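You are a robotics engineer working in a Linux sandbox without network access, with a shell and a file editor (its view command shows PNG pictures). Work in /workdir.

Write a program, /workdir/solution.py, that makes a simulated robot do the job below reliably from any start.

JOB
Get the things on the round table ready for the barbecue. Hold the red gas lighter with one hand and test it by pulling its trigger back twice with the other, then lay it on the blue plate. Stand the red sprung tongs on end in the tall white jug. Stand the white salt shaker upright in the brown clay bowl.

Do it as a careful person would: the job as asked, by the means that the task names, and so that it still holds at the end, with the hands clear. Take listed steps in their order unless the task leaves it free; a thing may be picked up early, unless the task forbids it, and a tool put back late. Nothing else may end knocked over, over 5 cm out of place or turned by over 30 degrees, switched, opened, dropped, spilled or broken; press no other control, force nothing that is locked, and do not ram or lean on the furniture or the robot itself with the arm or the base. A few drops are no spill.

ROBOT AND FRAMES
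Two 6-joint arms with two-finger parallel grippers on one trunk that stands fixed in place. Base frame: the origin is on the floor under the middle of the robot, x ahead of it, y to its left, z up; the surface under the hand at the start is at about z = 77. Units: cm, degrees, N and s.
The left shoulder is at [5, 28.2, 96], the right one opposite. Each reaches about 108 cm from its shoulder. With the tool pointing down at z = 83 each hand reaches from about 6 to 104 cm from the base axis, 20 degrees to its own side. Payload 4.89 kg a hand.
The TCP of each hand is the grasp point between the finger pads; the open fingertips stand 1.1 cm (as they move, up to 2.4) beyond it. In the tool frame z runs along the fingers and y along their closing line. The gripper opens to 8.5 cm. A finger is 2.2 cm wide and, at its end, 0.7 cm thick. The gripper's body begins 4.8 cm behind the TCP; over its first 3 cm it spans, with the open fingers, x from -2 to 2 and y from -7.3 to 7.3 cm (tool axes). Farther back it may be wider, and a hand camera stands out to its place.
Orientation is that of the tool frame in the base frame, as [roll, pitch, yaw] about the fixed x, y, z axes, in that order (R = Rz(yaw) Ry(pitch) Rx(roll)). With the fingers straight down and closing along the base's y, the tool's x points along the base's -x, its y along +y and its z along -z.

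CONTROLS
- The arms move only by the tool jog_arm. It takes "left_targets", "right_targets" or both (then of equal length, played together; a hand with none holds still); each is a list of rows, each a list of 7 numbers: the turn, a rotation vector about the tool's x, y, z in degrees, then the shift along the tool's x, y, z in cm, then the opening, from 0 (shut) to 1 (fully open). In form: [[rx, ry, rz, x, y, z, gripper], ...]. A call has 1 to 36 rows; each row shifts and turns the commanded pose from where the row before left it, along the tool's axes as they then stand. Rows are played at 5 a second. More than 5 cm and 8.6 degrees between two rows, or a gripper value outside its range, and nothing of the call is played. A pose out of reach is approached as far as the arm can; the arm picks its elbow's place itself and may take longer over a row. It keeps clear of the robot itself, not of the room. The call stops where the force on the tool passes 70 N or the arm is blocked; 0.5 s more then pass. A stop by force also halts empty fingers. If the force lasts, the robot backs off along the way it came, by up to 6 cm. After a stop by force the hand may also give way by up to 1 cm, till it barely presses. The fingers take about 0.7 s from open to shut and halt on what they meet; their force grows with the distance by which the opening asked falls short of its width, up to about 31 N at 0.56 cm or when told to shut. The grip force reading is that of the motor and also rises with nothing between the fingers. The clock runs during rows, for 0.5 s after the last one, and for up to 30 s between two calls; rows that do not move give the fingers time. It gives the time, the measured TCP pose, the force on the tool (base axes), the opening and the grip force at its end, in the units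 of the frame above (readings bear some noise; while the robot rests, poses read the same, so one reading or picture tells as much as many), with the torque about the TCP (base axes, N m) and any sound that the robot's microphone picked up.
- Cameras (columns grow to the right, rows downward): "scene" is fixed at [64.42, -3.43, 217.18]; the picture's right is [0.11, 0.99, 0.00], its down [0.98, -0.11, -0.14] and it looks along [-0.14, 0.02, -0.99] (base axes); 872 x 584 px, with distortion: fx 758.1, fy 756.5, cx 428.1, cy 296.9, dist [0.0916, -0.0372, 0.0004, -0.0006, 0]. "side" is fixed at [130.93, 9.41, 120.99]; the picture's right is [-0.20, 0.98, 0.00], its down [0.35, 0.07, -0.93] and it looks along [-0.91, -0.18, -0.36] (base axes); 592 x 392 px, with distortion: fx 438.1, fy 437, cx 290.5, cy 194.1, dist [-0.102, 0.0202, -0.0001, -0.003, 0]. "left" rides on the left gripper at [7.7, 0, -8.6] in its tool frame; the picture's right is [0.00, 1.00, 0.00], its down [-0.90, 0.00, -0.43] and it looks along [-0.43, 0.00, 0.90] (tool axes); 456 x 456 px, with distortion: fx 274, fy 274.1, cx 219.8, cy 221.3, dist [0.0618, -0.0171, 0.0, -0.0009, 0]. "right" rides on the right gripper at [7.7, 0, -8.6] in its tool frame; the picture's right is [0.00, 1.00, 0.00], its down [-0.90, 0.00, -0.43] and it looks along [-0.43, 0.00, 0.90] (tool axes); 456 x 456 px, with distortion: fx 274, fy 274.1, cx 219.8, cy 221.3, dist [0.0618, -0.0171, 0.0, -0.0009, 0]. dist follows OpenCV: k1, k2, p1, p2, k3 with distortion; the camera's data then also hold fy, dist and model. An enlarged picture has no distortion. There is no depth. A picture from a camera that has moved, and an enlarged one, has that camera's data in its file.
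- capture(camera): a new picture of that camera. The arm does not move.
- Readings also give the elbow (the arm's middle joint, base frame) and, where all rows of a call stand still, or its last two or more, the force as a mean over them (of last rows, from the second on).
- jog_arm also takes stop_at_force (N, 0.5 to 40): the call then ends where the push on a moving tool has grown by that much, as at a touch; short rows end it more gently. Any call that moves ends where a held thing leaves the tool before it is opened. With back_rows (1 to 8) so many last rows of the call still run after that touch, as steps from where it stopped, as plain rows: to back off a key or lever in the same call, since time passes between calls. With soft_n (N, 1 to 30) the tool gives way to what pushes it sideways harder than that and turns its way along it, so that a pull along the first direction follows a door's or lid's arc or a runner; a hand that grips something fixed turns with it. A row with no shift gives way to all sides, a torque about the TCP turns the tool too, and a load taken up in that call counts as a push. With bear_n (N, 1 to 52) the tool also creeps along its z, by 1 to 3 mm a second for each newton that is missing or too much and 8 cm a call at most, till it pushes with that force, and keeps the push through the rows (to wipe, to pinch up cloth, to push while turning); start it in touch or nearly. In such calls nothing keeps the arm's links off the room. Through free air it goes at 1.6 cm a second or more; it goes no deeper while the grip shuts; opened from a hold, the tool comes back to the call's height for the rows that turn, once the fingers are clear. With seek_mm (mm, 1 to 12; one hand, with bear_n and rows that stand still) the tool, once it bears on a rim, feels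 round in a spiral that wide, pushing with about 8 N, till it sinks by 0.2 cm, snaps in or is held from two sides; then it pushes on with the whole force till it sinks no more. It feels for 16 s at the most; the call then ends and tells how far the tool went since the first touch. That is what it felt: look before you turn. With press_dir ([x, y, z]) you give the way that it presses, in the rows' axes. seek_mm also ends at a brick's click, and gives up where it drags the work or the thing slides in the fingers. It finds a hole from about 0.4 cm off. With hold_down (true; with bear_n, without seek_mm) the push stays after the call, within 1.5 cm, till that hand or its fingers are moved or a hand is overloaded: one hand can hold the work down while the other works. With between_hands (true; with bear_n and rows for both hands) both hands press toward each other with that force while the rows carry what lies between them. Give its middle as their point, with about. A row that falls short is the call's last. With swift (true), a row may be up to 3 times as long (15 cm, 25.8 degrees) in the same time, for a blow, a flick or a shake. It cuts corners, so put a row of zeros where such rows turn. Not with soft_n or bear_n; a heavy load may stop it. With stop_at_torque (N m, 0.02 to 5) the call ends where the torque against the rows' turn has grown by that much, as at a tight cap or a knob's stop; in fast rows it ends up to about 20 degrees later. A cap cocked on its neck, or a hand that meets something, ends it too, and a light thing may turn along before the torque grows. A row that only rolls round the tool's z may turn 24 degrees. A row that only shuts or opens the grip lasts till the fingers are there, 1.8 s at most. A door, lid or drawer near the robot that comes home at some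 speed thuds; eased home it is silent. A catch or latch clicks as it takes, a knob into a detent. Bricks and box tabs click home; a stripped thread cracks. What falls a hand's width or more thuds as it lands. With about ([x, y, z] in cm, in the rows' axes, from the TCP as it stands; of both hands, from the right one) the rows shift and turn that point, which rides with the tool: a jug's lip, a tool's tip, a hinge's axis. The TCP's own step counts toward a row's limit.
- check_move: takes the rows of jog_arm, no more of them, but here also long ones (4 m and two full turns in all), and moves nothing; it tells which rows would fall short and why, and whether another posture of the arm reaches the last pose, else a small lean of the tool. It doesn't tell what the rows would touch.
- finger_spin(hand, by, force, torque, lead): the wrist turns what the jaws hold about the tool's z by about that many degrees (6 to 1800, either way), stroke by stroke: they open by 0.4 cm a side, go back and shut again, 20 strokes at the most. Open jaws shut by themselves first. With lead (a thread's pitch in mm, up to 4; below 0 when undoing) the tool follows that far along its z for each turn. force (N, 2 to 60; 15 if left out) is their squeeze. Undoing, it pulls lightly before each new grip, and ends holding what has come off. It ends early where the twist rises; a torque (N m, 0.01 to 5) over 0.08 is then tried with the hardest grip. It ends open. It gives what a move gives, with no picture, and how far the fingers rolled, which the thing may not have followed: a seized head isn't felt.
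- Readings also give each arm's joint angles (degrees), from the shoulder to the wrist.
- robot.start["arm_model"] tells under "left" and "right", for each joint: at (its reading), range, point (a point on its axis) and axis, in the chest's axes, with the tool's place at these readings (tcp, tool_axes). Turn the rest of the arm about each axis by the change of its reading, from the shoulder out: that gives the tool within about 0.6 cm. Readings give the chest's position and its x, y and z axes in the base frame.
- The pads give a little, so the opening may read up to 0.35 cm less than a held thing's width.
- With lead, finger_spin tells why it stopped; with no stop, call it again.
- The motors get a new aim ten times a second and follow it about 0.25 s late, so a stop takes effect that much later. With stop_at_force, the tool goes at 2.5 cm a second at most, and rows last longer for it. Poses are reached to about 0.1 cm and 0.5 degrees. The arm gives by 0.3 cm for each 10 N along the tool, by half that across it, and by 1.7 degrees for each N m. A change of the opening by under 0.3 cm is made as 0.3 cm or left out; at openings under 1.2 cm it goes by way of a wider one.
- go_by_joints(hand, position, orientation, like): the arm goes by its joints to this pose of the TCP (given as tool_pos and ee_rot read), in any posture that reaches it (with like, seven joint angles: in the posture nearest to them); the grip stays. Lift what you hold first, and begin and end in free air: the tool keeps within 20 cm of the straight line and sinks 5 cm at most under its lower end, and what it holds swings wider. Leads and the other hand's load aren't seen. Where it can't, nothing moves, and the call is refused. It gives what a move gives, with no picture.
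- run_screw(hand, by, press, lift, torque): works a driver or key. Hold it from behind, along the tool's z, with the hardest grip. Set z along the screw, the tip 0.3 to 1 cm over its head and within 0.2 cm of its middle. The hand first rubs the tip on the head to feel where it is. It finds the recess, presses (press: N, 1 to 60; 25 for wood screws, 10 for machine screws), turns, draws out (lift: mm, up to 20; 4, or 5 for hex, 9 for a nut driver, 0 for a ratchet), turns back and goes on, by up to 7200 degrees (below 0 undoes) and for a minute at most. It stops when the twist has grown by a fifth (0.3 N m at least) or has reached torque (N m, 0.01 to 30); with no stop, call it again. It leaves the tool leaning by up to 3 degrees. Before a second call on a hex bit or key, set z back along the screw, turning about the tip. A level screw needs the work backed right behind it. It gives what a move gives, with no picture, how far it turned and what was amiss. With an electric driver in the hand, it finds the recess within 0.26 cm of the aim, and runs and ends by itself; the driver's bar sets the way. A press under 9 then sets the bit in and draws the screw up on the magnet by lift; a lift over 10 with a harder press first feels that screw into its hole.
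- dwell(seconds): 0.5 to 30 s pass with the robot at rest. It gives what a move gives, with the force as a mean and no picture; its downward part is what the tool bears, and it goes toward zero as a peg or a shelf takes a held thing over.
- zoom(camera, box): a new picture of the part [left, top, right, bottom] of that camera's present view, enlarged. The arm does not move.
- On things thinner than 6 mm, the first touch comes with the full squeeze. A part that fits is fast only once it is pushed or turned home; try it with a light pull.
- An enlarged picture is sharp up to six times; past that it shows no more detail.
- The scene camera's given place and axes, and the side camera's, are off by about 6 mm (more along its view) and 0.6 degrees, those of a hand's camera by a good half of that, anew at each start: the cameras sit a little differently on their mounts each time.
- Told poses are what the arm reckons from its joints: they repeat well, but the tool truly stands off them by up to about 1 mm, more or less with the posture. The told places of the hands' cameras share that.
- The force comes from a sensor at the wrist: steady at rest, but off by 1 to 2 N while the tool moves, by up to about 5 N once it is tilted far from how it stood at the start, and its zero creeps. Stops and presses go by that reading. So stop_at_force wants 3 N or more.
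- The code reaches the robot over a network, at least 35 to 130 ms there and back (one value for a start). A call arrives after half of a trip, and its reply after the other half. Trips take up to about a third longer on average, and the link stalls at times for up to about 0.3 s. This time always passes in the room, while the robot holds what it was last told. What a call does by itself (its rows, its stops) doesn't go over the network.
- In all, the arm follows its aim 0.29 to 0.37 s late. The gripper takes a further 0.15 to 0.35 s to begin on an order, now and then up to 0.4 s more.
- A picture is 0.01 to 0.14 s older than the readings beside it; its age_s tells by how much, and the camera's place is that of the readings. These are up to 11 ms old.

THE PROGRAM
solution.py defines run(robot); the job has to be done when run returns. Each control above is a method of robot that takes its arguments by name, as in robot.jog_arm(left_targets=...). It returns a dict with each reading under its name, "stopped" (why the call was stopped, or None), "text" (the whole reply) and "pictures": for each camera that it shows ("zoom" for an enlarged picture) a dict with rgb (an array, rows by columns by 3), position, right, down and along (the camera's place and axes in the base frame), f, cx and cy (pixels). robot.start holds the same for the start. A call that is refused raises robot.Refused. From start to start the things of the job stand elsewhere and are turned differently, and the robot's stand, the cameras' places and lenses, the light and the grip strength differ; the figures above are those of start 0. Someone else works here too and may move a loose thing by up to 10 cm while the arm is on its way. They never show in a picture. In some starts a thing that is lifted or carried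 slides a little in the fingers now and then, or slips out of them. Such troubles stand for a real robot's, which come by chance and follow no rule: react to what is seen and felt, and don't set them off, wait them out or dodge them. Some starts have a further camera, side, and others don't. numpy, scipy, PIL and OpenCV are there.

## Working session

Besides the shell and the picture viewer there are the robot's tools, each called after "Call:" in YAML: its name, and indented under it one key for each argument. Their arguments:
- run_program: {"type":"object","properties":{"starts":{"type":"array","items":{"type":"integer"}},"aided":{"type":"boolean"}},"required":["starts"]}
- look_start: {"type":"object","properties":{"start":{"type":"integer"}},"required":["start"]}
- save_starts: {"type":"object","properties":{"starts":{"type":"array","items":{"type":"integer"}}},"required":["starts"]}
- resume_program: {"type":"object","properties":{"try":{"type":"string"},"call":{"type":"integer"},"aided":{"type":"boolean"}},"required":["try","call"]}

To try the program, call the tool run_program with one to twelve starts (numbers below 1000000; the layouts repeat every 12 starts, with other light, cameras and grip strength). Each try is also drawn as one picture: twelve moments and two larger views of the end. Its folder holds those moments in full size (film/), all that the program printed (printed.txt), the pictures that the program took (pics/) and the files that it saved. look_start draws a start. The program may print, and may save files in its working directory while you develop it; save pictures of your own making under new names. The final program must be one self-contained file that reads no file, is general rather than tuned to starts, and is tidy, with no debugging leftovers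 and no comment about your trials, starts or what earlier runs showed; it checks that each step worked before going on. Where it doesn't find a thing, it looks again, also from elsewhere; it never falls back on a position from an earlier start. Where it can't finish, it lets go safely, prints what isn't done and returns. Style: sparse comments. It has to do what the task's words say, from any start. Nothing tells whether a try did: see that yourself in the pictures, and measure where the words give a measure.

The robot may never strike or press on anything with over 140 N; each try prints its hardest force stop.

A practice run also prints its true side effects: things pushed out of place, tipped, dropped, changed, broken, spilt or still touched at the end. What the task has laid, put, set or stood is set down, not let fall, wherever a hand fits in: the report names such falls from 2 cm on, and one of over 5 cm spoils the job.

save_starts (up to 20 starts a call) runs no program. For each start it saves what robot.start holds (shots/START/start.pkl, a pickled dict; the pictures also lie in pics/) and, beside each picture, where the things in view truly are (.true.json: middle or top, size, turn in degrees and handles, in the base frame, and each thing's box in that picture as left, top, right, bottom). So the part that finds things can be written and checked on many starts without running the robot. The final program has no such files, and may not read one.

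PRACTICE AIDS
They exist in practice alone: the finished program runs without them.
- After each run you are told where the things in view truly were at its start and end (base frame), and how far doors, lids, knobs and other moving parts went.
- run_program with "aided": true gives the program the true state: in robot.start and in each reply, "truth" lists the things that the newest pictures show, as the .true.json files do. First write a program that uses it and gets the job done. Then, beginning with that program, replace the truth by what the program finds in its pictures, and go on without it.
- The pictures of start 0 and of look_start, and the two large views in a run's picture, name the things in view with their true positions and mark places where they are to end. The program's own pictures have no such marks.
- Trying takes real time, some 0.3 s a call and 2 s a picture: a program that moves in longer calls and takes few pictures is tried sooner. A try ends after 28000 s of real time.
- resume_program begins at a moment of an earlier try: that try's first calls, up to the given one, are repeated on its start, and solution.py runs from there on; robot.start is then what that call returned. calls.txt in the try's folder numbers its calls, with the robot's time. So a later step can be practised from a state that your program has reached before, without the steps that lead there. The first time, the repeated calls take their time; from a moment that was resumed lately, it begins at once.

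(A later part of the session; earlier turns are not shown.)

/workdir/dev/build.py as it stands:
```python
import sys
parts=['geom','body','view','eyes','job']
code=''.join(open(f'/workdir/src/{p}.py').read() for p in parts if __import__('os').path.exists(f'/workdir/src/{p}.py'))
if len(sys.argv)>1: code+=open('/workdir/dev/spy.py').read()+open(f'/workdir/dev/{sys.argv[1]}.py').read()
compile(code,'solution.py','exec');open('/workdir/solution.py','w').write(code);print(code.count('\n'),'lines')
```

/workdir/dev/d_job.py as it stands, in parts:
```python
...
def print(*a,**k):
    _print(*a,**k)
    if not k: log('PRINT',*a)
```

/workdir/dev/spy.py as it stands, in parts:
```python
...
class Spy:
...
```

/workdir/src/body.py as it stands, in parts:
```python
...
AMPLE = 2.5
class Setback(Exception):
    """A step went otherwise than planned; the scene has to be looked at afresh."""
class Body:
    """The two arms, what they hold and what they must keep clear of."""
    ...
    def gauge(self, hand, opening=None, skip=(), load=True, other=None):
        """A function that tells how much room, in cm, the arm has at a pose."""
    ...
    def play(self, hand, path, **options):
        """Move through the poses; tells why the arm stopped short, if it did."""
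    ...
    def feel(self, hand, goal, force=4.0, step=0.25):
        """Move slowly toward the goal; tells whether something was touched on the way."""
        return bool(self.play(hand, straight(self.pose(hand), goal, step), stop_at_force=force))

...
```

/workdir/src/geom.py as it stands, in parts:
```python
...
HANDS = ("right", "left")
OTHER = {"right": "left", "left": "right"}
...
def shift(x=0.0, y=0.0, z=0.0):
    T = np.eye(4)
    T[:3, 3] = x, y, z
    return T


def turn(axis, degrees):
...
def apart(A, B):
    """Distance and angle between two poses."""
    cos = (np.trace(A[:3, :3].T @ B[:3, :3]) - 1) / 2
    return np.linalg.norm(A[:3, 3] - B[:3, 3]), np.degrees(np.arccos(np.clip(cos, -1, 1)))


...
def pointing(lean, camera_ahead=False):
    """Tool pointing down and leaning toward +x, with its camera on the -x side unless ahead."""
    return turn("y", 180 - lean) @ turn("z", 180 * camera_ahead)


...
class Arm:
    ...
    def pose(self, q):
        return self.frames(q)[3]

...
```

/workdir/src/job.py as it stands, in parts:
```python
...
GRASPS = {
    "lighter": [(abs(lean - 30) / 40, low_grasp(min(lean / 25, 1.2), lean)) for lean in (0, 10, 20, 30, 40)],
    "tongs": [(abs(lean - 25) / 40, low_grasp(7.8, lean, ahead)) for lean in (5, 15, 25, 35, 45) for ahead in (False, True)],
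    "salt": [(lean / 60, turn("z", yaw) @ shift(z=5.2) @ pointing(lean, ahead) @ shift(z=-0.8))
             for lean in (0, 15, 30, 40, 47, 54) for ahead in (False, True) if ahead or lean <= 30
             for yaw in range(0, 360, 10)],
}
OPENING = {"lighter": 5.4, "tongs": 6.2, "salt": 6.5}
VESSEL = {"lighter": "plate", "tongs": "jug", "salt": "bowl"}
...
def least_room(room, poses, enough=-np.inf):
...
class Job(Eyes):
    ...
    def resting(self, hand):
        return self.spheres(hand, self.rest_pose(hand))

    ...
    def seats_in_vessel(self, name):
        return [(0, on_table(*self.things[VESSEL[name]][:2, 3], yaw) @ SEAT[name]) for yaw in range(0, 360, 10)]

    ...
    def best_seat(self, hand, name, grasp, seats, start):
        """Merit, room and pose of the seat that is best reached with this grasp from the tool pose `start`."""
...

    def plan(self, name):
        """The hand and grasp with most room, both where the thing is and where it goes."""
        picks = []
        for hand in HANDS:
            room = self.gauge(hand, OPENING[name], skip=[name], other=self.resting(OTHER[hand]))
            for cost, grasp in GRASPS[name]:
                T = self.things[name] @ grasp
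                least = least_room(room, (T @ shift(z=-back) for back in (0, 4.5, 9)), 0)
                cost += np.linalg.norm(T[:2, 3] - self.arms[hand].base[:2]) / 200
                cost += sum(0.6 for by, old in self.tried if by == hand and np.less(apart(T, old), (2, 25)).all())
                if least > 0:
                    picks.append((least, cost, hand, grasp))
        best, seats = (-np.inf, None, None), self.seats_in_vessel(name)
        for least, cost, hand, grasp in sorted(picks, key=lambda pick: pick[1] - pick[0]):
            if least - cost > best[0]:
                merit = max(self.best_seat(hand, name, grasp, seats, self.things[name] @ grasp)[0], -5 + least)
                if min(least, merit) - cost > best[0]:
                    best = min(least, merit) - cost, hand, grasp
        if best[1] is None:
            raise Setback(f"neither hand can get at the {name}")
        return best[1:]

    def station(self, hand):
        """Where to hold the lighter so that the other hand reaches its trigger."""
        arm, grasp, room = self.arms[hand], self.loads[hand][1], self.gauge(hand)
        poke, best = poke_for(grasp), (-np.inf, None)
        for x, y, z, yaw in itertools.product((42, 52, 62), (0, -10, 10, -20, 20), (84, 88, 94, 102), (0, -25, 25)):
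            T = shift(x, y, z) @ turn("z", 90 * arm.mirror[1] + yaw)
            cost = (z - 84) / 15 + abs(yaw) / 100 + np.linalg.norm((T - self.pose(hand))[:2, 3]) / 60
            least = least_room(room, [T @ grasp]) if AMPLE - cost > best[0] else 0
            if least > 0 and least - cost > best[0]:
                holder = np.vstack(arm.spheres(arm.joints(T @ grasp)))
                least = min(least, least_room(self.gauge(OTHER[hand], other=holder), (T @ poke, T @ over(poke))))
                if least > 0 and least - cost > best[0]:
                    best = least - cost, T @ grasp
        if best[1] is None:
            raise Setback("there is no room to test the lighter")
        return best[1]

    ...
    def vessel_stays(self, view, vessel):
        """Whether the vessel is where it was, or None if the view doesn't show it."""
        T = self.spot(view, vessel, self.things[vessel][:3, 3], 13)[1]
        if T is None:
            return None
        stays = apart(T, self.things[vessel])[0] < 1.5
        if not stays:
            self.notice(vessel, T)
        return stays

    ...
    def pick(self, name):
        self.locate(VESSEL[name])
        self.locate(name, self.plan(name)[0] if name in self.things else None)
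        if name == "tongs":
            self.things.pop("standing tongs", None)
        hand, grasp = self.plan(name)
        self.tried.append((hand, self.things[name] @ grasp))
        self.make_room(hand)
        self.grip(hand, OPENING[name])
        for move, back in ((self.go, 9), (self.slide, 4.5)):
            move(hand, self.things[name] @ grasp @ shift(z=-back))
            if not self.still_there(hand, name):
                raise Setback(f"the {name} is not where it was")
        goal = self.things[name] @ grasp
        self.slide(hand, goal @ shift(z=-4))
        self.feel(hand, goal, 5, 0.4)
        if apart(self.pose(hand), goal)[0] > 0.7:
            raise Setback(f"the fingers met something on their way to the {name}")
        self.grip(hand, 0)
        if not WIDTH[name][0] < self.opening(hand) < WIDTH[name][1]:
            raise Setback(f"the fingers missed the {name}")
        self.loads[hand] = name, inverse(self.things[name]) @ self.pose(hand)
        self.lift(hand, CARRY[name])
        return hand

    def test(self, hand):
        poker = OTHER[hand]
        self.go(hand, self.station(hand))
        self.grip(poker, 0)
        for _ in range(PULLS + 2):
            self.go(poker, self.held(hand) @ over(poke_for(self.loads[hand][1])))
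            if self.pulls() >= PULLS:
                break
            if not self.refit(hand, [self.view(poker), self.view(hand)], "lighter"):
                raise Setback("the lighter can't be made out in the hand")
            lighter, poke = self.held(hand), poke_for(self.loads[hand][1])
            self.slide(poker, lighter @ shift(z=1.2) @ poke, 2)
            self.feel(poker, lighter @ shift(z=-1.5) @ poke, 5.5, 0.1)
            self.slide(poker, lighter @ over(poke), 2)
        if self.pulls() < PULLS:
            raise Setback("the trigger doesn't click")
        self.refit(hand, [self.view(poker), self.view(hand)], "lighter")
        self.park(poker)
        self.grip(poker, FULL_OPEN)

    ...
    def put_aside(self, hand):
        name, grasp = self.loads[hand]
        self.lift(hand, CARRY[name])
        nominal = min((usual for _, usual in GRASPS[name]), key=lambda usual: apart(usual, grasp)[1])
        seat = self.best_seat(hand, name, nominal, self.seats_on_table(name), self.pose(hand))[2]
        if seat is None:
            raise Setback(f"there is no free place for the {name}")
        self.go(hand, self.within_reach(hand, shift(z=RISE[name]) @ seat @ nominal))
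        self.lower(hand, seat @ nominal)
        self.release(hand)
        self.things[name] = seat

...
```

```bash
cd /workdir; grep -v "^spot.*55.0" runs/011_start0/log.txt | sed 's/np.float64//g; s/array//g' | cut -c1-190
```

```text
plan ['lighter'] ('right', 30, 'behind') call 21 t 58.8 cpu 0.5
plan ['lighter'] ('right', 30, 'behind') call 23 t 61.7 cpu 0.4
still_there ['right', 'lighter'] (True, 'lighter -0.2 0.1 1') call 26 t 68.0 cpu 0.1
still_there ['right', 'lighter'] (True, 'lighter -0.1 0.1 1') call 28 t 69.2 cpu 0.1
   held gas lighter [ 4.87 -0.04  1.08] tilt 0 believed 0.0 z [81.1, 83.3] open 2.59 31.0 t 76.4 call 32
pick ['lighter']  call 32 t 76.4 cpu 1.6
station ['right'] [ 42. -10.  87.] call 32 t 76.4 cpu 0.0
   held gas lighter [ 4.89 -0.03  1.1 ] tilt 1 believed 1.0 z [84.0, 86.4] open 2.59 30.8 t 79.5 call 33
   held gas lighter [ 4.89 -0.03  1.11] tilt 1 believed 1.0 z [84.0, 86.4] open 2.59 31.0 t 81.2 call 34
   held gas lighter [ 4.91 -0.03  1.11] tilt 1 believed 1.0 z [84.0, 86.4] open 2.59 31.2 t 84.6 call 35
   fit_held ('lighter', 0.8, ([0.1, 1.5]))
refit ['right', 'lighter'] (True, 32, ([-0.02, -0.02,  2.85])) call 37 t 84.6 cpu 0.7
   held gas lighter [ 4.92 -0.02  1.22] tilt 1 believed 1.0 z [84.0, 86.4] open 2.59 30.9 t 87.5 call 38
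   held gas lighter [ 4.91 -0.02  1.27] tilt 0 believed 1.0 z [83.8, 86.1] open 2.59 30.5 t 92.4 call 39
   heard click call 39 0.32
   stopped: stopped in row 22 (left hand): the force on the tool changed by as muc call 39
   held gas lighter [ 4.92 -0.01  1.15] tilt 0 believed 1.0 z [83.9, 86.2] open 2.59 30.2 t 94.5 call 40
   fit_held ('lighter', 0.78, ([0., 0.]))
refit ['right', 'lighter'] (True, 32, ([-0.02, -0.02,  2.85])) call 42 t 94.5 cpu 0.6
   held gas lighter [4.93 0.   1.16] tilt 0 believed 1.0 z [83.9, 86.2] open 2.59 31.1 t 97.2 call 43
   held gas lighter [ 4.9  -0.01  1.2 ] tilt 0 believed 2.0 z [83.7, 85.9] open 2.59 30.8 t 101.9 call 44
   heard click call 44 0.32
   stopped: stopped in row 21 (left hand): the force on the tool changed by as muc call 44
   held gas lighter [ 4.88 -0.01  1.22] tilt 0 believed 1.0 z [83.8, 86.0] open 2.59 31.1 t 104.0 call 45
   fit_held ('lighter', 0.78, ([0.1, 0. ]))
refit ['right', 'lighter'] (True, 32, ([ 0.01, -0.02,  2.8 ])) call 47 t 104.0 cpu 0.8
   held gas lighter [ 4.91 -0.    1.16] tilt 0 believed 1.0 z [83.8, 86.0] open 2.59 30.6 t 108.4 call 48
   held gas lighter [ 4.91 -0.02  1.16] tilt 0 believed 1.0 z [83.8, 86.0] open 2.59 31.2 t 110.1 call 49
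test ['right']  call 49 t 110.1 cpu 2.7
   seat [0.88 0.94] [-23.  15. 143. 162.  59. -82.]
   held gas lighter [ 4.96 -0.07  1.14] tilt 2 believed 0.0 z [82.3, 85.0] open 2.59 30.7 t 112.3 call 50
   held gas lighter [ 4.89 -0.    1.15] tilt 2 believed 0.0 z [82.3, 85.0] open 2.59 31.3 t 116.3 call 51
vessel_stays ['plate'] (np.True_, 'plate 0.1 -0.2') call 52 t 116.3 cpu 0.0
lined_up ['right'] True call 52 t 116.3 cpu 0.3
   held gas lighter [ 4.92 -0.04  1.15] tilt 1 believed 0.0 z [82.4, 85.0] open 2.59 30.8 t 117.4 call 53
   held gas lighter [4.98 0.01 1.14] tilt 2 believed 0.0 z [79.8, 82.6] open 2.59 30.7 t 119.3 call 54
   held gas lighter [ 4.92 -0.    1.1 ] tilt 2 believed 0.0 z [78.3, 81.0] open 2.59 30.3 t 122.4 call 55
   stopped: stopped in row 12 (right hand): the force on the tool changed by as mu call 55
   held gas lighter [ 4.91 -0.01  1.11] tilt 2 believed 0.0 z [78.3, 81.0] open 2.59 31.0 t 123.6 call 56
   stopped: stopped in row 3 (right hand): the force on the tool changed by as muc call 56
lower ['right'] ((0.48), [0.7, 1.1, 1.5]) call 56 t 123.6 cpu 0.0
vessel_stays ['plate'] (np.True_, 'plate 0.1 -0.2') call 57 t 123.6 cpu 0.0
   ** MOVED gas lighter [52.7, -28.5, 79.6] 60.0 -> [52.8, -28.4, 79.3] 60.0 4 call 58 jog_arm
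release ['right']  call 61 t 130.1 cpu 0.0
place ['right']  call 61 t 130.1 cpu 0.7
vessel_stays ['plate'] (np.True_, 'plate 0.1 -0.2') call 64 t 136.2 cpu 0.0
in_place ['lighter'] True call 64 t 136.2 cpu 0.4
plan ['tongs'] ('left', 25, 'ahead') call 67 t 140.2 cpu 0.4
plan ['tongs'] ('left', 25, 'ahead') call 69 t 143.0 cpu 0.5
still_there ['left', 'tongs'] (True, 'tongs 0.4 0.1 1') call 72 t 148.7 cpu 0.1
   ** MOVED tongs [38.1, 11.2, 78.5] -146.0 -> [36.1, 7.9, 78.5] -152.0 0 call 73 jog_arm
   ** MOVED tongs [36.1, 7.9, 78.5] -152.0 -> [35.6, 6.9, 78.5] -154.0 0 call 74 capture
still_there ['left', 'tongs'] (False, 'tongs -3.4 -4.2 9') call 74 t 150.0 cpu 0.2
pick ['tongs'] SETBACK the tongs is not where it was call 74
PRINT Setback: the tongs is not where it was.
   ** MOVED tongs [35.6, 6.9, 78.5] -154.0 -> [35.0, 5.7, 78.5] -158.0 0 call 75 jog_arm
regroup []  call 78 t 156.4 cpu 0.1
plan ['tongs'] ('right', 25, 'ahead') call 80 t 158.4 cpu 0.5
plan ['tongs'] ('right', 25, 'behind') call 83 t 164.7 cpu 0.7
still_there ['right', 'tongs'] (True, 'tongs -0.0 0.2 0') call 86 t 172.2 cpu 0.1
still_there ['right', 'tongs'] (True, 'tongs 0.0 0.3 0') call 88 t 173.5 cpu 0.1
   ** MOVED tongs [35.0, 5.7, 78.5] -158.0 -> [34.5, 6.9, 78.5] -165.0 0 call 91 jog_arm
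   held tongs [11.34 -0.15  1.46] tilt 0 believed 0.0 z [109.8, 112.9] open 1.31 30.8 t 184.6 call 92
pick ['tongs']  call 92 t 184.6 cpu 2.5
   seat [0.29 0.83] [  56.   48.   79.  178.  119. -158.]
   held tongs [11.41 -0.12  1.4 ] tilt 82 believed 82.0 z [95.4, 122.9] open 1.31 30.6 t 187.6 call 93
   held tongs [11.36 -0.13  1.43] tilt 82 believed 82.0 z [95.4, 122.8] open 1.31 30.6 t 190.6 call 94
vessel_stays ['jug'] (np.True_, 'jug 0.3 0.0 5') call 95 t 190.6 cpu 0.0
   fit_held ('shut tongs', 0.75, ([0.7, 0. ]))
refit ['right', 'shut tongs'] (True, 25, ([6.18, 0.11, 3.11])) call 95 t 190.6 cpu 0.8
lined_up ['right'] True call 95 t 190.6 cpu 1.1
   held tongs [10.68 -0.14  1.5 ] tilt 82 believed 82.0 z [96.2, 123.6] open 1.31 30.4 t 192.6 call 96
   held tongs [10.73 -0.12  1.45] tilt 83 believed 82.0 z [79.5, 106.9] open 1.31 30.4 t 200.1 call 97
   held tongs [10.65 -0.13  1.48] tilt 83 believed 82.0 z [77.3, 104.8] open 1.31 30.8 t 204.4 call 98
   stopped: stopped in row 19 (right hand): the force on the tool changed by as mu call 98
   held tongs [10.64 -0.12  1.43] tilt 83 believed 83.0 z [77.3, 104.8] open 1.31 31.0 t 205.7 call 99
   stopped: stopped in row 4 (right hand): the force on the tool changed by as muc call 99
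lower ['right'] ((-0.33), [0.2, -2.6, 1.2]) call 99 t 205.7 cpu 0.0
vessel_stays ['jug'] (np.True_, 'jug 0.3 0.0 5') call 100 t 205.7 cpu 0.0
   ** MOVED tongs [53.9, 30.4, 91.1] 153.0 -> [54.3, 28.3, 90.9] -160.0 86 call 101 jog_arm
   ** MOVED tongs [54.3, 28.3, 90.9] -160.0 -> [53.6, 28.1, 90.9] -160.0 89 call 102 jog_arm
   ** MOVED tongs [53.6, 28.1, 90.9] -160.0 -> [53.3, 28.0, 90.8] -120.0 90 call 103 jog_arm
release ['right']  call 104 t 212.0 cpu 0.0
place ['right']  call 104 t 212.0 cpu 1.5
vessel_stays ['jug'] (None, 'jug 0.3 -0.1 5') call 107 t 221.4 cpu 0.0
vessel_stays ['jug'] (np.True_, 'jug 0.3 -0.1 5') call 109 t 224.5 cpu 0.0
in_place ['tongs'] True call 109 t 224.5 cpu 0.7
plan ['salt'] ('right', 0, 'behind') call 111 t 228.2 cpu 11.1
plan ['salt'] ('right', 0, 'behind') call 114 t 245.4 cpu 12.2
still_there ['right', 'salt'] (True, 'salt 0.0 0.3') call 117 t 264.3 cpu 0.1
still_there ['right', 'salt'] (True, 'salt 0.0 0.3') call 119 t 265.6 cpu 0.1
   held salt shaker [-0.29 -0.04  3.84] tilt 0 believed 0.0 z [81.0, 88.7] open 3.8 30.6 t 273.0 call 123
pick ['salt']  call 123 t 273.0 cpu 24.1
   seat [1.46 1.5 ] [  30.   43.   77.  120.   90. -159.]
   held salt shaker [-0.29 -0.07  3.87] tilt 0 believed 0.0 z [85.5, 93.2] open 3.8 30.7 t 276.0 call 124
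   held salt shaker [-0.3  -0.05  3.82] tilt 0 believed 0.0 z [85.5, 93.2] open 3.8 30.1 t 279.0 call 125
vessel_stays ['bowl'] (np.True_, 'bowl -0.2 0.6') call 126 t 279.0 cpu 0.1
lined_up ['right'] True call 126 t 279.0 cpu 0.3
   held salt shaker [-0.27  0.03  3.84] tilt 0 believed 0.0 z [85.6, 93.3] open 3.8 30.6 t 280.2 call 127
   held salt shaker [-0.32 -0.    3.86] tilt 0 believed 0.0 z [79.4, 87.1] open 3.8 30.2 t 283.6 call 128
   held salt shaker [-0.31  0.    3.8 ] tilt 0 believed 0.0 z [77.5, 85.2] open 3.8 30.2 t 287.2 call 129
   stopped: stopped in row 16 (right hand): the force on the tool changed by as mu call 129
   held salt shaker [-0.31  0.    3.8 ] tilt 0 believed 0.0 z [77.5, 85.2] open 3.8 30.3 t 288.4 call 130
   stopped: stopped in row 3 (right hand): the force on the tool changed by as muc call 130
lower ['right'] ((0.0), [-0.3, -0.1, 0.5]) call 130 t 288.4 cpu 0.0
vessel_stays ['bowl'] (np.True_, 'bowl -0.2 0.6') call 131 t 288.4 cpu 0.0
release ['right']  call 135 t 294.9 cpu 0.0
place ['right']  call 135 t 294.9 cpu 0.7
vessel_stays ['bowl'] (np.True_, 'bowl -0.2 0.6') call 138 t 302.8 cpu 0.1
in_place ['salt'] True call 138 t 302.8 cpu 0.4
regroup []  call 141 t 307.8 cpu 0.1
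PRINT All done.
```

```bash
cd /workdir && cat > dev/d_press.py <<'E'
def run(robot):
    spy=Spy(robot);j=Body(spy);spy.body=j;j.asked={'left':0,'right':0}
    T=j.pose('left');f0=np.array(j.now['left_force']);g0=np.array(j.now['right_force'])
    for d in np.arange(0.9,3.0,0.15):
        j.play('left',[shift(z=-d)@T]);j.now=spy.dwell(seconds=0.5) ;r=spy.capture(camera='left')
        t=spy.truth
        print(round(d,2),round(j.pose('left')[2,3]-T[2,3],2),round(j.now['left_force'][2]-f0[2],1),t['lighter trigger']['now'],t['lighter trigger']['centre'],t['gas lighter']['tilt'],j.heard)
        if j.now['left_force'][2]-f0[2]>14: break
E
python3 dev/build.py d_press
```

```text
1294 lines
```

Call:
resume_program:
  try: "011_start0"
  call: 38
  aided: true

```text
start 0: the program crashed; ended at 89 s after 3 calls; force stops 0; side effects: lighter is still touched; picture: runs/012_start0/film.png
truly, at the start (base frame, cm): gas lighter middle [34.1, -5.0, 78.1], turned 173.0 degrees; lighter trigger middle [36.8, -5.4, 79.6], slid to -0.0 (shut 0.0, open 0.4); enamel plate middle [52.6, -29.0, 78.1], turned -167.0 degrees; tongs middle [38.1, 11.2, 78.5], turned -146.0 degrees; jug top [53.3, 29.8, 77.4], turned 159.0 degrees; salt shaker middle [81.8, -14.0, 80.8], turned -100.0 degrees; clay bowl middle [62.8, 6.6, 80.1], turned 69.0 degrees; jug middle [51.3, 30.6, 85.0], turned 159.0 degrees; tea sachet middle [85.7, 21.8, 80.1], turned 110.0 degrees
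truly, at the end (base frame, cm): gas lighter middle [42.0, -5.1, 85.2], turned 90.0 degrees; lighter trigger middle [42.0, -7.9, 86.6], slid to -0.0 (shut 0.0, open 0.4); enamel plate middle [52.6, -29.0, 78.1], turned -167.0 degrees; tongs middle [38.1, 11.2, 78.5], turned -146.0 degrees; jug top [53.3, 29.8, 77.4], turned 159.0 degrees; salt shaker middle [81.8, -14.0, 80.8], turned -100.0 degrees; clay bowl middle [62.8, 6.6, 80.1], turned 69.0 degrees; jug middle [51.3, 30.6, 85.0], turned 159.0 degrees
truly, parts that move: lighter trigger slides from 0 (shut) to 4 (open) mm: -0 at the start, -0 to -0 on the way, -0 at the end
Traceback (most recent call last):
  File "solution.py", line 1291, in run
    j.play('left',[shift(z=-d)@T]);j.now=spy.dwell(seconds=0.5) ;r=spy.capture(camera='left')
                                                                   ~~~~~~~~~~~^^^^^^^^^^^^^^^
  File "solution.py", line 1267, in g
    now={a:v for a,v in b.now.items() if a not in('pictures','truth','text')},loads=dict(b.loads),things=dict(b.things),mounts=dict(b.mounts),clutter=b.clutter,table=b.table)
                                                                                                                                    ^^^^^^^^
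AttributeError: 'Body' object has no attribute 'mounts'
```

```bash
cd /workdir && sed -i 's/j=Body(spy)/j=Eyes(spy)/' dev/d_press.py && python3 dev/build.py d_press
```

```text
1294 lines
```

Call:
resume_program:
  try: "011_start0"
  call: 38
  aided: true

```text
start 0: the program ran to its end; ended at 106 s after 27 calls; force stops 0; side effects: lighter is still touched; lighter key is still touched; picture: runs/013_start0/film.png
truly, at the start (base frame, cm): gas lighter middle [34.1, -5.0, 78.1], turned 173.0 degrees; lighter trigger middle [36.8, -5.4, 79.6], slid to -0.0 (shut 0.0, open 0.4); enamel plate middle [52.6, -29.0, 78.1], turned -167.0 degrees; tongs middle [38.1, 11.2, 78.5], turned -146.0 degrees; jug top [53.3, 29.8, 77.4], turned 159.0 degrees; salt shaker middle [81.8, -14.0, 80.8], turned -100.0 degrees; clay bowl middle [62.8, 6.6, 80.1], turned 69.0 degrees; jug middle [51.3, 30.6, 85.0], turned 159.0 degrees; tea sachet middle [85.7, 21.8, 80.1], turned 110.0 degrees
truly, at the end (base frame, cm): gas lighter middle [42.1, -5.1, 84.7], turned 90.0 degrees; lighter trigger middle [42.0, -7.9, 85.8], slid to 0.4 (shut 0.0, open 0.4); enamel plate middle [52.6, -29.0, 78.1], turned -167.0 degrees; tongs middle [38.1, 11.2, 78.5], turned -146.0 degrees; jug top [53.3, 29.8, 77.4], turned 159.0 degrees; salt shaker middle [81.8, -14.0, 80.8], turned -100.0 degrees; clay bowl middle [62.8, 6.6, 80.1], turned 69.0 degrees; jug middle [51.3, 30.6, 85.0], turned 159.0 degrees
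truly, parts that move: lighter trigger slides from 0 (shut) to 4 (open) mm: -0 at the start, -0 to 4 on the way, 4 at the end
0.9 -0.81 0.5 -0.0 [42.0, -7.9, 86.6] 1 
1.05 -1.06 0.8 -0.0 [42.0, -7.9, 86.6] 1 
1.2 -1.18 1.7 0.1 [42.0, -7.9, 86.5] 1 
1.35 -1.34 1.8 0.23 [42.0, -7.9, 86.3] 1 
1.5 -1.49 2.3 0.35 [42.0, -7.9, 86.2] 1 click
1.65 -1.55 3.8 0.4 [42.0, -7.9, 86.1] 0 click
1.8 -1.69 8.3 0.4 [42.0, -7.9, 86.0] 0 click
1.95 -1.78 11.3 0.4 [42.0, -7.8, 85.9] 0 click
2.1 -1.98 16.0 0.4 [42.0, -7.9, 85.8] 1 click
```

```bash
cd /workdir && python3 - <<'E'
s=open('src/job.py').read()
def rep(a,b,n=1):
    global s
    assert s.count(a)>=1,a
    s=s.replace(a,b)
rep('''    "salt": [(lean / 60, turn("z", yaw) @ shift(z=5.2) @ pointing(lean, ahead) @ shift(z=-0.8))
             for lean in (0, 15, 30, 40, 47, 54) for ahead in (False, True) if ahead or lean <= 30
             for yaw in range(0, 360, 10)],
}
''','''    "salt": [(lean / 60, shift(z=5.2) @ pointing(lean, ahead) @ shift(z=-0.8))
             for lean in (0, 15, 30, 40, 47, 54, 62) for ahead in (False, True) if ahead or lean <= 30],
}
''')
a=s.index('    def plan(self');b=s.index('    def station')
s=s[:a]+'''    def plan(self, name):
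        """The hand and grasp with most room, both where the thing is and where it goes."""
        best, seats = (-np.inf, None, None), self.seats_in_vessel(name)
        for hand in HANDS:
            room = self.gauge(hand, OPENING[name], skip=[name], other=self.resting(OTHER[hand]))
            base = self.arms[hand].base

            def rated(grasp):
                T = self.things[name] @ grasp
                least = least_room(room, (T @ shift(z=-back) for back in (0, 4.5, 9)), 0)
                cost = np.linalg.norm((T @ shift(z=-10))[:2, 3] - base[:2]) / 200
                cost += sum(0.6 for by, old in self.tried if by == hand and np.less(apart(T, old), (2, 25)).all())
                return least - cost if least > 0 else -np.inf

            for cost, grasp in GRASPS[name]:
                if name == "salt":
                    grasp = max((turn("z", yaw) @ grasp for yaw in range(0, 360, 10)), key=rated)
                merit = rated(grasp)
                if merit - cost > best[0]:
                    there = max(self.best_seat(hand, name, grasp, seats, self.things[name] @ grasp)[0], -6)
                    merit = 0.8 * min(merit, there) + 0.2 * max(merit, there) - cost
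                    if merit > best[0]:
                        best = merit, hand, grasp
        if best[1] is None:
            raise Setback(f"neither hand can get at the {name}")
        return best[1:]

'''+s[b:]
rep('''                if merit - cost > best[0]:
                    there =''','''                if 0.8 * merit + 0.2 * AMPLE - cost > best[0]:
                    there =''')
rep('''            self.feel(poker, lighter @ shift(z=-1.5) @ poke, 5.5, 0.1)
''','''            stroke = [lighter @ shift(z=z) @ poke for z in (*np.linspace(1.1, -1.5, 27), -1.55, -1.55, 0)]
            self.play(poker, stroke, stop_at_force=5.5, back_rows=3)
''')
rep("stays = apart(T, self.things[vessel])[0] < 1.5","stays = bool(apart(T, self.things[vessel])[0] < 1.5)")
rep('''f"the {name} is not where it was"''','''f"lost sight of the {name} on the way there"''')
rep('''        nominal = min((usual for _, usual in GRASPS[name]), key=lambda usual: apart(usual, grasp)[1])
''','''        nominal = grasp
        if name != "salt":
            nominal = min((usual for _, usual in GRASPS[name]), key=lambda usual: apart(usual, grasp)[1])
''')
open('src/job.py','w').write(s)
E
python3 dev/build.py d_job
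```

```text
1323 lines
```

Call:
run_program:
  starts: [2,3,4,5,6,7,8,9,10,11]
  aided: true

```text
start 2: the program ran to its end; ended at 306 s after 153 calls; force stops 0; side effects: none; picture: runs/014_start2/film.png
truly, at the start (base frame, cm): gas lighter middle [44.8, -12.5, 78.1], turned 175.0 degrees; lighter trigger middle [47.5, -12.7, 79.6], slid to -0.0 (shut 0.0, open 0.4); enamel plate middle [58.2, -30.8, 78.1], turned -168.0 degrees; tongs middle [69.8, 6.8, 78.5], turned 3.0 degrees; jug top [71.6, 26.7, 77.4], turned -151.0 degrees; salt shaker middle [96.9, 6.1, 80.8], turned -53.0 degrees; clay bowl middle [90.5, -13.3, 80.1], turned -157.0 degrees; jug middle [69.7, 25.7, 85.0], turned -151.0 degrees; tea sachet middle [90.7, 16.8, 80.1], turned 110.0 degrees; tea sachet middle [94.0, 18.0, 80.1], turned 110.0 degrees; sachet box middle [94.0, 18.0, 79.7], turned 20.0 degrees; tea sachet middle [97.3, 19.2, 80.1], turned 110.0 degrees
truly, at the end (base frame, cm): gas lighter middle [58.4, -30.3, 79.2], turned 50.0 degrees; lighter trigger middle [56.7, -32.4, 80.7], slid to -0.0 (shut 0.0, open 0.4); enamel plate middle [58.2, -30.8, 78.1], turned -168.0 degrees; tongs middle [70.4, 28.3, 90.8], turned -140.0 degrees; salt shaker middle [90.4, -13.1, 81.3], turned -63.0 degrees; clay bowl middle [90.5, -13.3, 80.1], turned -157.0 degrees
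truly, parts that move: lighter trigger slides from 0 (shut) to 4 (open) mm: -0 at the start, -0 to -0 on the way, -0 at the end
Setback: lost sight of the lighter on the way there.
Setback: lost sight of the salt on the way there.
All done.

start 3: the program ran to its end; ended at 284 s after 125 calls; force stops 0; side effects: none; picture: runs/014_start3/film.png
truly, at the start (base frame, cm): gas lighter middle [51.4, 4.8, 78.1], turned -147.0 degrees; lighter trigger middle [53.7, 6.3, 79.6], slid to -0.0 (shut 0.0, open 0.4); enamel plate middle [80.4, -12.1, 78.1], turned -17.0 degrees; tongs middle [41.7, 8.4, 78.5], turned -131.0 degrees; jug top [47.1, 49.1, 77.4], turned 49.0 degrees; salt shaker middle [101.7, 57.3, 80.8], turned 80.0 degrees; clay bowl middle [85.4, 30.5, 80.1], turned 116.0 degrees; jug middle [48.5, 50.7, 85.0], turned 49.0 degrees; tea sachet middle [69.9, 44.2, 80.1], turned 155.0 degrees; tea sachet middle [71.4, 47.4, 80.1], turned 155.0 degrees; sachet box middle [71.4, 47.4, 79.7], turned 65.0 degrees; tea sachet middle [72.9, 50.5, 80.1], turned 155.0 degrees
truly, at the end (base frame, cm): gas lighter middle [80.1, -12.4, 79.2], turned -90.0 degrees; lighter trigger middle [80.2, -9.7, 80.7], slid to -0.0 (shut 0.0, open 0.4); enamel plate middle [80.4, -12.1, 78.1], turned -17.0 degrees; tongs middle [48.8, 49.7, 90.8], turned -15.0 degrees; salt shaker middle [85.6, 30.3, 81.3], turned 10.0 degrees; clay bowl middle [85.4, 30.5, 80.1], turned 116.0 degrees; jug middle [48.6, 50.7, 85.0], turned 49.0 degrees
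truly, parts that move: lighter trigger slides from 0 (shut) to 4 (open) mm: -0 at the start, -0 to -0 on the way, -0 at the end
All done.

start 4: the program ran to its end; ended at 269 s after 128 calls; force stops 0; side effects: none; picture: runs/014_start4/film.png
truly, at the start (base frame, cm): gas lighter middle [41.6, -5.0, 78.1], turned 25.0 degrees; lighter trigger middle [39.1, -6.1, 79.6], slid to -0.0 (shut 0.0, open 0.4); enamel plate middle [49.4, -24.7, 78.1], turned 56.0 degrees; tongs middle [68.4, -9.6, 78.5], turned -33.0 degrees; jug top [98.9, 2.2, 77.4], turned 47.0 degrees; salt shaker middle [99.1, -49.4, 80.8], turned -107.0 degrees; clay bowl middle [91.7, -28.1, 80.1], turned -110.0 degrees
truly, at the end (base frame, cm): gas lighter middle [49.5, -24.4, 79.3], turned 69.0 degrees; lighter trigger middle [48.5, -27.0, 80.8], slid to -0.0 (shut 0.0, open 0.4); enamel plate middle [49.4, -24.8, 78.1], turned 55.0 degrees; tongs middle [100.0, 0.6, 90.8], turned 40.0 degrees; jug top [98.9, 2.1, 77.4], turned 48.0 degrees; salt shaker middle [91.6, -27.9, 81.3], turned -97.0 degrees; clay bowl middle [91.7, -28.1, 80.1], turned -110.0 degrees
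truly, parts that move: lighter trigger slides from 0 (shut) to 4 (open) mm: -0 at the start, -0 to -0 on the way, -0 at the end
All done.

start 5: the program ran to its end; ended at 261 s after 126 calls; force stops 0; side effects: none; picture: runs/014_start5/film.png
truly, at the start (base frame, cm): gas lighter middle [39.0, -0.3, 78.1], turned -159.0 degrees; lighter trigger middle [41.6, 0.7, 79.6], slid to -0.0 (shut 0.0, open 0.4); enamel plate middle [49.0, -23.0, 78.1], turned 0.0 degrees; tongs middle [55.0, 11.4, 78.5], turned -171.0 degrees; jug top [56.6, 27.5, 77.4], turned 126.0 degrees; salt shaker middle [73.1, 6.0, 80.8], turned 8.0 degrees; clay bowl middle [73.7, -9.4, 80.1], turned -128.0 degrees; jug middle [55.3, 29.2, 85.0], turned 126.0 degrees
truly, at the end (base frame, cm): gas lighter middle [49.0, -23.7, 79.2], turned -101.0 degrees; lighter trigger middle [49.7, -21.0, 80.7], slid to -0.0 (shut 0.0, open 0.4); enamel plate middle [49.0, -23.0, 78.1], turned 0.0 degrees; tongs middle [57.7, 28.5, 90.8], turned 103.0 degrees; jug top [56.7, 27.5, 77.4], turned 126.0 degrees; salt shaker middle [73.4, -9.6, 81.3], turned -2.0 degrees; clay bowl middle [73.7, -9.4, 80.1], turned -128.0 degrees; jug middle [55.4, 29.3, 85.0], turned 126.0 degrees
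truly, parts that move: lighter trigger slides from 0 (shut) to 4 (open) mm: -0 at the start, -0 to -0 on the way, -0 at the end
All done.

start 6: the program ran to its end; ended at 364 s after 175 calls; force stops 0; side effects: none; picture: runs/014_start6/film.png
truly, at the start (base frame, cm): gas lighter middle [48.2, -2.3, 78.1], turned 4.0 degrees; lighter trigger middle [45.5, -2.5, 79.6], slid to -0.0 (shut 0.0, open 0.4); enamel plate middle [51.0, -22.0, 78.1], turned 0.0 degrees; tongs middle [42.5, 20.2, 78.5], turned 95.0 degrees; jug top [55.6, 8.0, 77.4], turned 81.0 degrees; salt shaker middle [106.7, 14.6, 80.8], turned 66.0 degrees; clay bowl middle [76.1, -6.0, 80.1], turned 176.0 degrees; tea sachet middle [85.7, 26.8, 80.1], turned 110.0 degrees; tea sachet middle [89.0, 28.0, 80.1], turned 110.0 degrees; jug middle [55.9, 10.1, 85.0], turned 81.0 degrees; sachet box middle [89.0, 28.0, 79.7], turned 20.0 degrees; tea sachet middle [92.3, 29.2, 80.1], turned 110.0 degrees
truly, at the end (base frame, cm): gas lighter middle [51.0, -22.3, 79.2], turned 70.0 degrees; lighter trigger middle [50.1, -24.8, 80.8], slid to -0.0 (shut 0.0, open 0.4); enamel plate middle [50.9, -22.0, 78.1], turned 1.0 degrees; tongs middle [54.6, 8.8, 90.8], turned -128.0 degrees; jug top [55.6, 8.0, 77.4], turned 81.0 degrees; salt shaker middle [75.8, -6.0, 81.3], turned 16.0 degrees; clay bowl middle [76.1, -6.0, 80.1], turned 176.0 degrees
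truly, parts that move: lighter trigger slides from 0 (shut) to 4 (open) mm: -0 at the start, -0 to -0 on the way, -0 at the end
Setback: no clear way for the left arm.
Setback: lost sight of the salt on the way there.
Setback: lost sight of the salt on the way there.
All done.

start 7: the program ran to its end; ended at 263 s after 127 calls; force stops 0; side effects: none; picture: runs/014_start7/film.png
truly, at the start (base frame, cm): gas lighter middle [44.0, -0.6, 78.1], turned -7.0 degrees; lighter trigger middle [41.3, -0.2, 79.6], slid to -0.0 (shut 0.0, open 0.4); enamel plate middle [48.4, -27.5, 78.1], turned -20.0 degrees; tongs middle [45.3, 11.7, 78.5], turned -180.0 degrees; salt shaker middle [103.6, -11.5, 80.8], turned -140.0 degrees; clay bowl middle [76.2, -14.4, 80.1], turned -24.0 degrees; jug middle [63.8, 22.7, 85.0], turned -19.0 degrees
truly, at the end (base frame, cm): gas lighter middle [48.9, -27.3, 79.2], turned 50.0 degrees; lighter trigger middle [47.1, -29.4, 80.7], slid to -0.0 (shut 0.0, open 0.4); enamel plate middle [48.4, -27.5, 78.1], turned -20.0 degrees; tongs middle [61.3, 21.5, 90.8], turned -4.0 degrees; salt shaker middle [76.0, -14.7, 81.3], turned -140.0 degrees; clay bowl middle [76.2, -14.4, 80.1], turned -23.0 degrees; jug middle [63.8, 22.7, 85.0], turned -19.0 degrees
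truly, parts that move: lighter trigger slides from 0 (shut) to 4 (open) mm: -0 at the start, -0 to -0 on the way, -0 at the end
All done.

start 8: the program ran to its end; ended at 309 s after 149 calls; force stops 0; side effects: none; picture: runs/014_start8/film.png
truly, at the start (base frame, cm): gas lighter middle [47.3, -6.3, 78.1], turned -13.0 degrees; lighter trigger middle [44.6, -5.7, 79.6], slid to -0.0 (shut 0.0, open 0.4); enamel plate middle [52.9, -28.3, 78.1], turned 76.0 degrees; tongs middle [52.5, 23.0, 78.5], turned -81.0 degrees; salt shaker middle [105.3, -5.0, 80.8], turned -136.0 degrees; clay bowl middle [67.8, -4.0, 80.1], turned 0.0 degrees; jug middle [67.4, 20.8, 85.0], turned -26.0 degrees; tea sachet middle [85.7, 21.8, 80.1], turned 110.0 degrees
truly, at the end (base frame, cm): gas lighter middle [52.9, -28.2, 79.3], turned 60.0 degrees; lighter trigger middle [51.6, -30.5, 80.8], slid to -0.0 (shut 0.0, open 0.4); enamel plate middle [52.8, -28.3, 78.1], turned 76.0 degrees; tongs middle [66.7, 20.9, 90.8], turned -46.0 degrees; salt shaker middle [67.3, -4.0, 81.3], turned -125.0 degrees; clay bowl middle [67.8, -4.0, 80.1], turned 0.0 degrees
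truly, parts that move: lighter trigger slides from 0 (shut) to 4 (open) mm: -0 at the start, -0 to -0 on the way, -0 at the end
Setback: lost sight of the salt on the way there.
Setback: lost sight of the salt on the way there.
All done.

start 9: the program ran to its end; ended at 303 s after 140 calls; force stops 0; side effects: none; picture: runs/014_start9/film.png
truly, at the start (base frame, cm): gas lighter middle [41.8, -7.5, 78.1], turned 68.0 degrees; lighter trigger middle [40.8, -10.1, 79.6], slid to -0.0 (shut 0.0, open 0.4); enamel plate middle [60.4, -21.4, 78.1], turned 99.0 degrees; tongs middle [59.6, 13.3, 78.5], turned -65.0 degrees; jug top [60.2, 35.3, 77.4], turned 81.0 degrees; salt shaker middle [103.4, 4.5, 80.8], turned 174.0 degrees; clay bowl middle [90.2, -0.1, 80.1], turned -66.0 degrees; jug middle [60.5, 37.4, 85.0], turned 81.0 degrees; tea sachet middle [90.7, 21.8, 80.1], turned 110.0 degrees; tea sachet middle [94.0, 23.0, 80.1], turned 110.0 degrees; sachet box middle [94.0, 23.0, 79.7], turned 20.0 degrees
truly, at the end (base frame, cm): gas lighter middle [60.9, -21.1, 79.2], turned 69.0 degrees; lighter trigger middle [59.7, -23.6, 80.7], slid to -0.0 (shut 0.0, open 0.4); enamel plate middle [60.4, -21.4, 78.1], turned 99.0 degrees; tongs middle [62.1, 35.2, 90.8], turned 5.0 degrees; jug top [60.2, 35.3, 77.4], turned 81.0 degrees; salt shaker middle [90.6, 0.3, 81.3], turned 175.0 degrees; clay bowl middle [90.2, -0.1, 80.1], turned -66.0 degrees; jug middle [60.6, 37.4, 85.0], turned 81.0 degrees
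truly, parts that move: lighter trigger slides from 0 (shut) to 4 (open) mm: -0 at the start, -0 to -0 on the way, -0 at the end
Setback: lost sight of the salt on the way there.
All done.

start 10: the program ran to its end; ended at 290 s after 139 calls; force stops 0; side effects: none; picture: runs/014_start10/film.png
truly, at the start (base frame, cm): gas lighter middle [44.7, 1.6, 78.1], turned -152.0 degrees; lighter trigger middle [47.1, 2.9, 79.6], slid to -0.0 (shut 0.0, open 0.4); enamel plate middle [51.1, -25.3, 78.1], turned -137.0 degrees; tongs middle [63.8, 16.3, 78.5], turned -166.0 degrees; salt shaker middle [110.8, -57.1, 80.8], turned -79.0 degrees; clay bowl middle [85.0, -27.3, 80.1], turned -53.0 degrees
truly, at the end (base frame, cm): gas lighter middle [51.0, -26.3, 79.2], turned -101.0 degrees; lighter trigger middle [51.5, -23.6, 80.6], slid to -0.0 (shut 0.0, open 0.4); enamel plate middle [51.1, -25.3, 78.1], turned -137.0 degrees; tongs middle [94.7, 7.1, 90.8], turned -167.0 degrees; salt shaker middle [85.6, -27.4, 81.3], turned -57.0 degrees; clay bowl middle [85.0, -27.3, 80.1], turned -53.0 degrees
truly, parts that move: lighter trigger slides from 0 (shut) to 4 (open) mm: -0 at the start, -0 to -0 on the way, -0 at the end
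Setback: lost sight of the salt on the way there.
All done.

start 11: the program ran to its end; ended at 268 s after 129 calls; force stops 0; side effects: none; picture: runs/014_start11/film.png
truly, at the start (base frame, cm): gas lighter middle [50.3, 1.8, 78.1], turned -53.0 degrees; lighter trigger middle [48.6, 4.0, 79.6], slid to -0.0 (shut 0.0, open 0.4); enamel plate middle [58.6, -26.7, 78.1], turned 11.0 degrees; tongs middle [39.9, 14.6, 78.5], turned -90.0 degrees; salt shaker middle [99.3, -4.4, 80.8], turned 91.0 degrees; clay bowl middle [76.5, -1.1, 80.1], turned 37.0 degrees; jug middle [67.7, 30.3, 85.0], turned -62.0 degrees; tea sachet middle [85.7, 16.8, 80.1], turned 110.0 degrees
truly, at the end (base frame, cm): gas lighter middle [58.6, -27.1, 79.3], turned -109.0 degrees; lighter trigger middle [59.5, -24.5, 80.8], slid to -0.0 (shut 0.0, open 0.4); enamel plate middle [58.6, -26.7, 78.1], turned 11.0 degrees; tongs middle [67.8, 35.0, 90.8], turned -89.0 degrees; salt shaker middle [76.6, -1.0, 81.3], turned 107.0 degrees; clay bowl middle [76.5, -1.1, 80.1], turned 37.0 degrees; jug middle [67.7, 30.2, 85.0], turned -62.0 degrees
truly, parts that move: lighter trigger slides from 0 (shut) to 4 (open) mm: -0 at the start, -0 to -0 on the way, -0 at the end
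All done.
```

```bash
cd /workdir; for n in 2 6 8 9 10; do echo "== $n"; grep -E "MOVED|still_there.*salt|plan \['salt|SETBACK|heard|spot \['salt', (3|13)" runs/014_start$n/log.txt | grep -v "MOVED tongs" | sed 's/np.float64//g; s/array//g' | cut -c1-150; done
```

```text
== 2
   ** MOVED gas lighter [44.8, -12.5, 78.1] 175.0 -> [46.5, -7.7, 78.1] 177.0 0 call 28 jog_arm
   ** MOVED gas lighter [46.5, -7.7, 78.1] 177.0 -> [46.7, -7.0, 78.1] 177.0 0 call 29 capture
pick ['lighter'] SETBACK lost sight of the lighter on the way there call 29
   ** MOVED gas lighter [46.7, -7.0, 78.1] 177.0 -> [47.5, -4.9, 78.1] 179.0 0 call 30 jog_arm
   heard click call 53 -0.0
   heard click call 59 -0.0
   ** MOVED gas lighter [58.4, -30.4, 79.5] 50.0 -> [58.4, -30.3, 79.2] 50.0 1 call 73 jog_arm
plan ['salt'] ('right', 30, 'ahead') call 111 t 233.1 cpu 0.5
plan ['salt'] ('right', 30, 'behind') call 113 t 235.3 cpu 0.5
still_there ['right', 'salt'] (True, 'salt -0.0 0.1') call 116 t 238.7 cpu 0.1
still_there ['right', 'salt'] (False, 'salt -0.0 0.1') call 118 t 239.9 cpu 0.1
pick ['salt'] SETBACK lost sight of the salt on the way there call 118
plan ['salt'] ('right', 30, 'ahead') call 124 t 251.7 cpu 0.5
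plan ['salt'] ('right', 30, 'ahead') call 126 t 254.1 cpu 0.4
still_there ['right', 'salt'] (True, 'salt -0.0 0.2') call 129 t 261.5 cpu 0.1
still_there ['right', 'salt'] (True, 'salt -0.0 0.2') call 131 t 262.8 cpu 0.1
== 6
   heard click call 39 -0.0
   heard click call 44 -0.0
plan ['salt'] ('left', 40, 'ahead') call 96 t 205.2 cpu 0.3
plan ['salt'] ('left', 40, 'ahead') call 99 t 213.6 cpu 0.2
still_there ['left', 'salt'] (True, 'salt -0.0 -0.2') call 102 t 221.4 cpu 0.1
still_there ['left', 'salt'] (True, 'salt -0.0 -0.2') call 104 t 222.7 cpu 0.1
place ['left'] SETBACK no clear way for the left arm call 108
plan ['salt'] ('right', 0, 'behind') call 122 t 266.5 cpu 2.4
plan ['salt'] ('right', 0, 'behind') call 124 t 272.8 cpu 2.7
still_there ['right', 'salt'] (True, 'salt -0.1 -0.1') call 127 t 280.1 cpu 0.1
still_there ['right', 'salt'] (False, 'salt -0.1 -0.1') call 129 t 281.3 cpu 0.1
pick ['salt'] SETBACK lost sight of the salt on the way there call 129
plan ['salt'] ('right', 0, 'behind') call 135 t 291.4 cpu 2.1
plan ['salt'] ('right', 0, 'behind') call 137 t 296.6 cpu 2.5
still_there ['right', 'salt'] (False, 'salt -0.0 -0.2') call 140 t 301.9 cpu 0.1
pick ['salt'] SETBACK lost sight of the salt on the way there call 140
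plan ['salt'] ('right', 0, 'behind') call 146 t 312.1 cpu 2.6
plan ['salt'] ('right', 0, 'behind') call 148 t 317.8 cpu 2.2
still_there ['right', 'salt'] (True, 'salt 0.0 -0.1') call 151 t 323.1 cpu 0.1
still_there ['right', 'salt'] (True, 'salt 0.0 -0.1') call 153 t 324.2 cpu 0.1
== 8
   heard click call 39 -0.0
   heard click call 44 -0.0
plan ['salt'] ('right', 40, 'ahead') call 96 t 205.7 cpu 0.3
plan ['salt'] ('right', 47, 'ahead') call 98 t 208.4 cpu 0.3
still_there ['right', 'salt'] (True, 'salt -0.1 -0.3') call 101 t 215.6 cpu 0.1
still_there ['right', 'salt'] (False, 'salt -0.1 -0.3') call 103 t 216.9 cpu 0.1
pick ['salt'] SETBACK lost sight of the salt on the way there call 103
plan ['salt'] ('right', 40, 'ahead') call 109 t 228.9 cpu 0.3
plan ['salt'] ('right', 47, 'ahead') call 111 t 231.5 cpu 0.3
still_there ['right', 'salt'] (False, 'salt -0.0 -0.0') call 114 t 238.4 cpu 0.1
pick ['salt'] SETBACK lost sight of the salt on the way there call 114
plan ['salt'] ('right', 47, 'ahead') call 120 t 251.6 cpu 0.3
plan ['salt'] ('right', 47, 'ahead') call 122 t 255.2 cpu 0.3
still_there ['right', 'salt'] (True, 'salt -0.3 -0.1') call 125 t 262.1 cpu 0.1
still_there ['right', 'salt'] (True, 'salt -0.2 -0.2') call 127 t 263.3 cpu 0.1
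== 9
   heard click call 39 -0.0
   heard click call 44 -0.0
   ** MOVED gas lighter [60.8, -21.2, 79.9] 70.0 -> [60.9, -21.1, 79.2] 69.0 6 call 58 jog_arm
plan ['salt'] ('left', 47, 'ahead') call 97 t 208.7 cpu 0.1
plan ['salt'] ('left', 47, 'ahead') call 100 t 219.3 cpu 0.2
still_there ['left', 'salt'] (False, 'salt 0.2 0.0') call 103 t 226.1 cpu 0.1
pick ['salt'] SETBACK lost sight of the salt on the way there call 103
plan ['salt'] ('right', 54, 'ahead') call 109 t 241.4 cpu 0.2
plan ['salt'] ('right', 54, 'ahead') call 112 t 251.3 cpu 0.3
still_there ['right', 'salt'] (True, 'salt 0.1 -0.2') call 115 t 258.7 cpu 0.1
still_there ['right', 'salt'] (True, 'salt 0.2 -0.2') call 117 t 260.0 cpu 0.1
   ** MOVED salt shaker [103.4, 4.5, 80.8] 174.0 -> [103.3, 4.8, 80.8] 175.0 0 call 120 jog_arm
== 10
   heard click call 40 -0.0
   heard click call 45 -0.0
   ** MOVED gas lighter [51.3, -26.0, 79.4] -100.0 -> [51.0, -26.3, 79.2] -101.0 2 call 59 jog_arm
plan ['salt'] ('right', 47, 'ahead') call 97 t 210.3 cpu 0.2
plan ['salt'] ('right', 40, 'ahead') call 99 t 213.2 cpu 0.2
still_there ['right', 'salt'] (True, 'salt -0.3 -0.2') call 102 t 220.7 cpu 0.1
still_there ['right', 'salt'] (False, 'salt -0.3 -0.2') call 104 t 222.0 cpu 0.1
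pick ['salt'] SETBACK lost sight of the salt on the way there call 104
plan ['salt'] ('right', 40, 'ahead') call 110 t 235.2 cpu 0.3
plan ['salt'] ('right', 40, 'ahead') call 112 t 238.0 cpu 0.3
still_there ['right', 'salt'] (True, 'salt -0.2 -0.2') call 115 t 245.4 cpu 0.1
still_there ['right', 'salt'] (True, 'salt -0.3 -0.2') call 117 t 246.6 cpu 0.1
   ** MOVED salt shaker [110.8, -57.1, 80.8] -79.0 -> [110.8, -56.8, 80.8] -77.0 0 call 120 jog_arm
```

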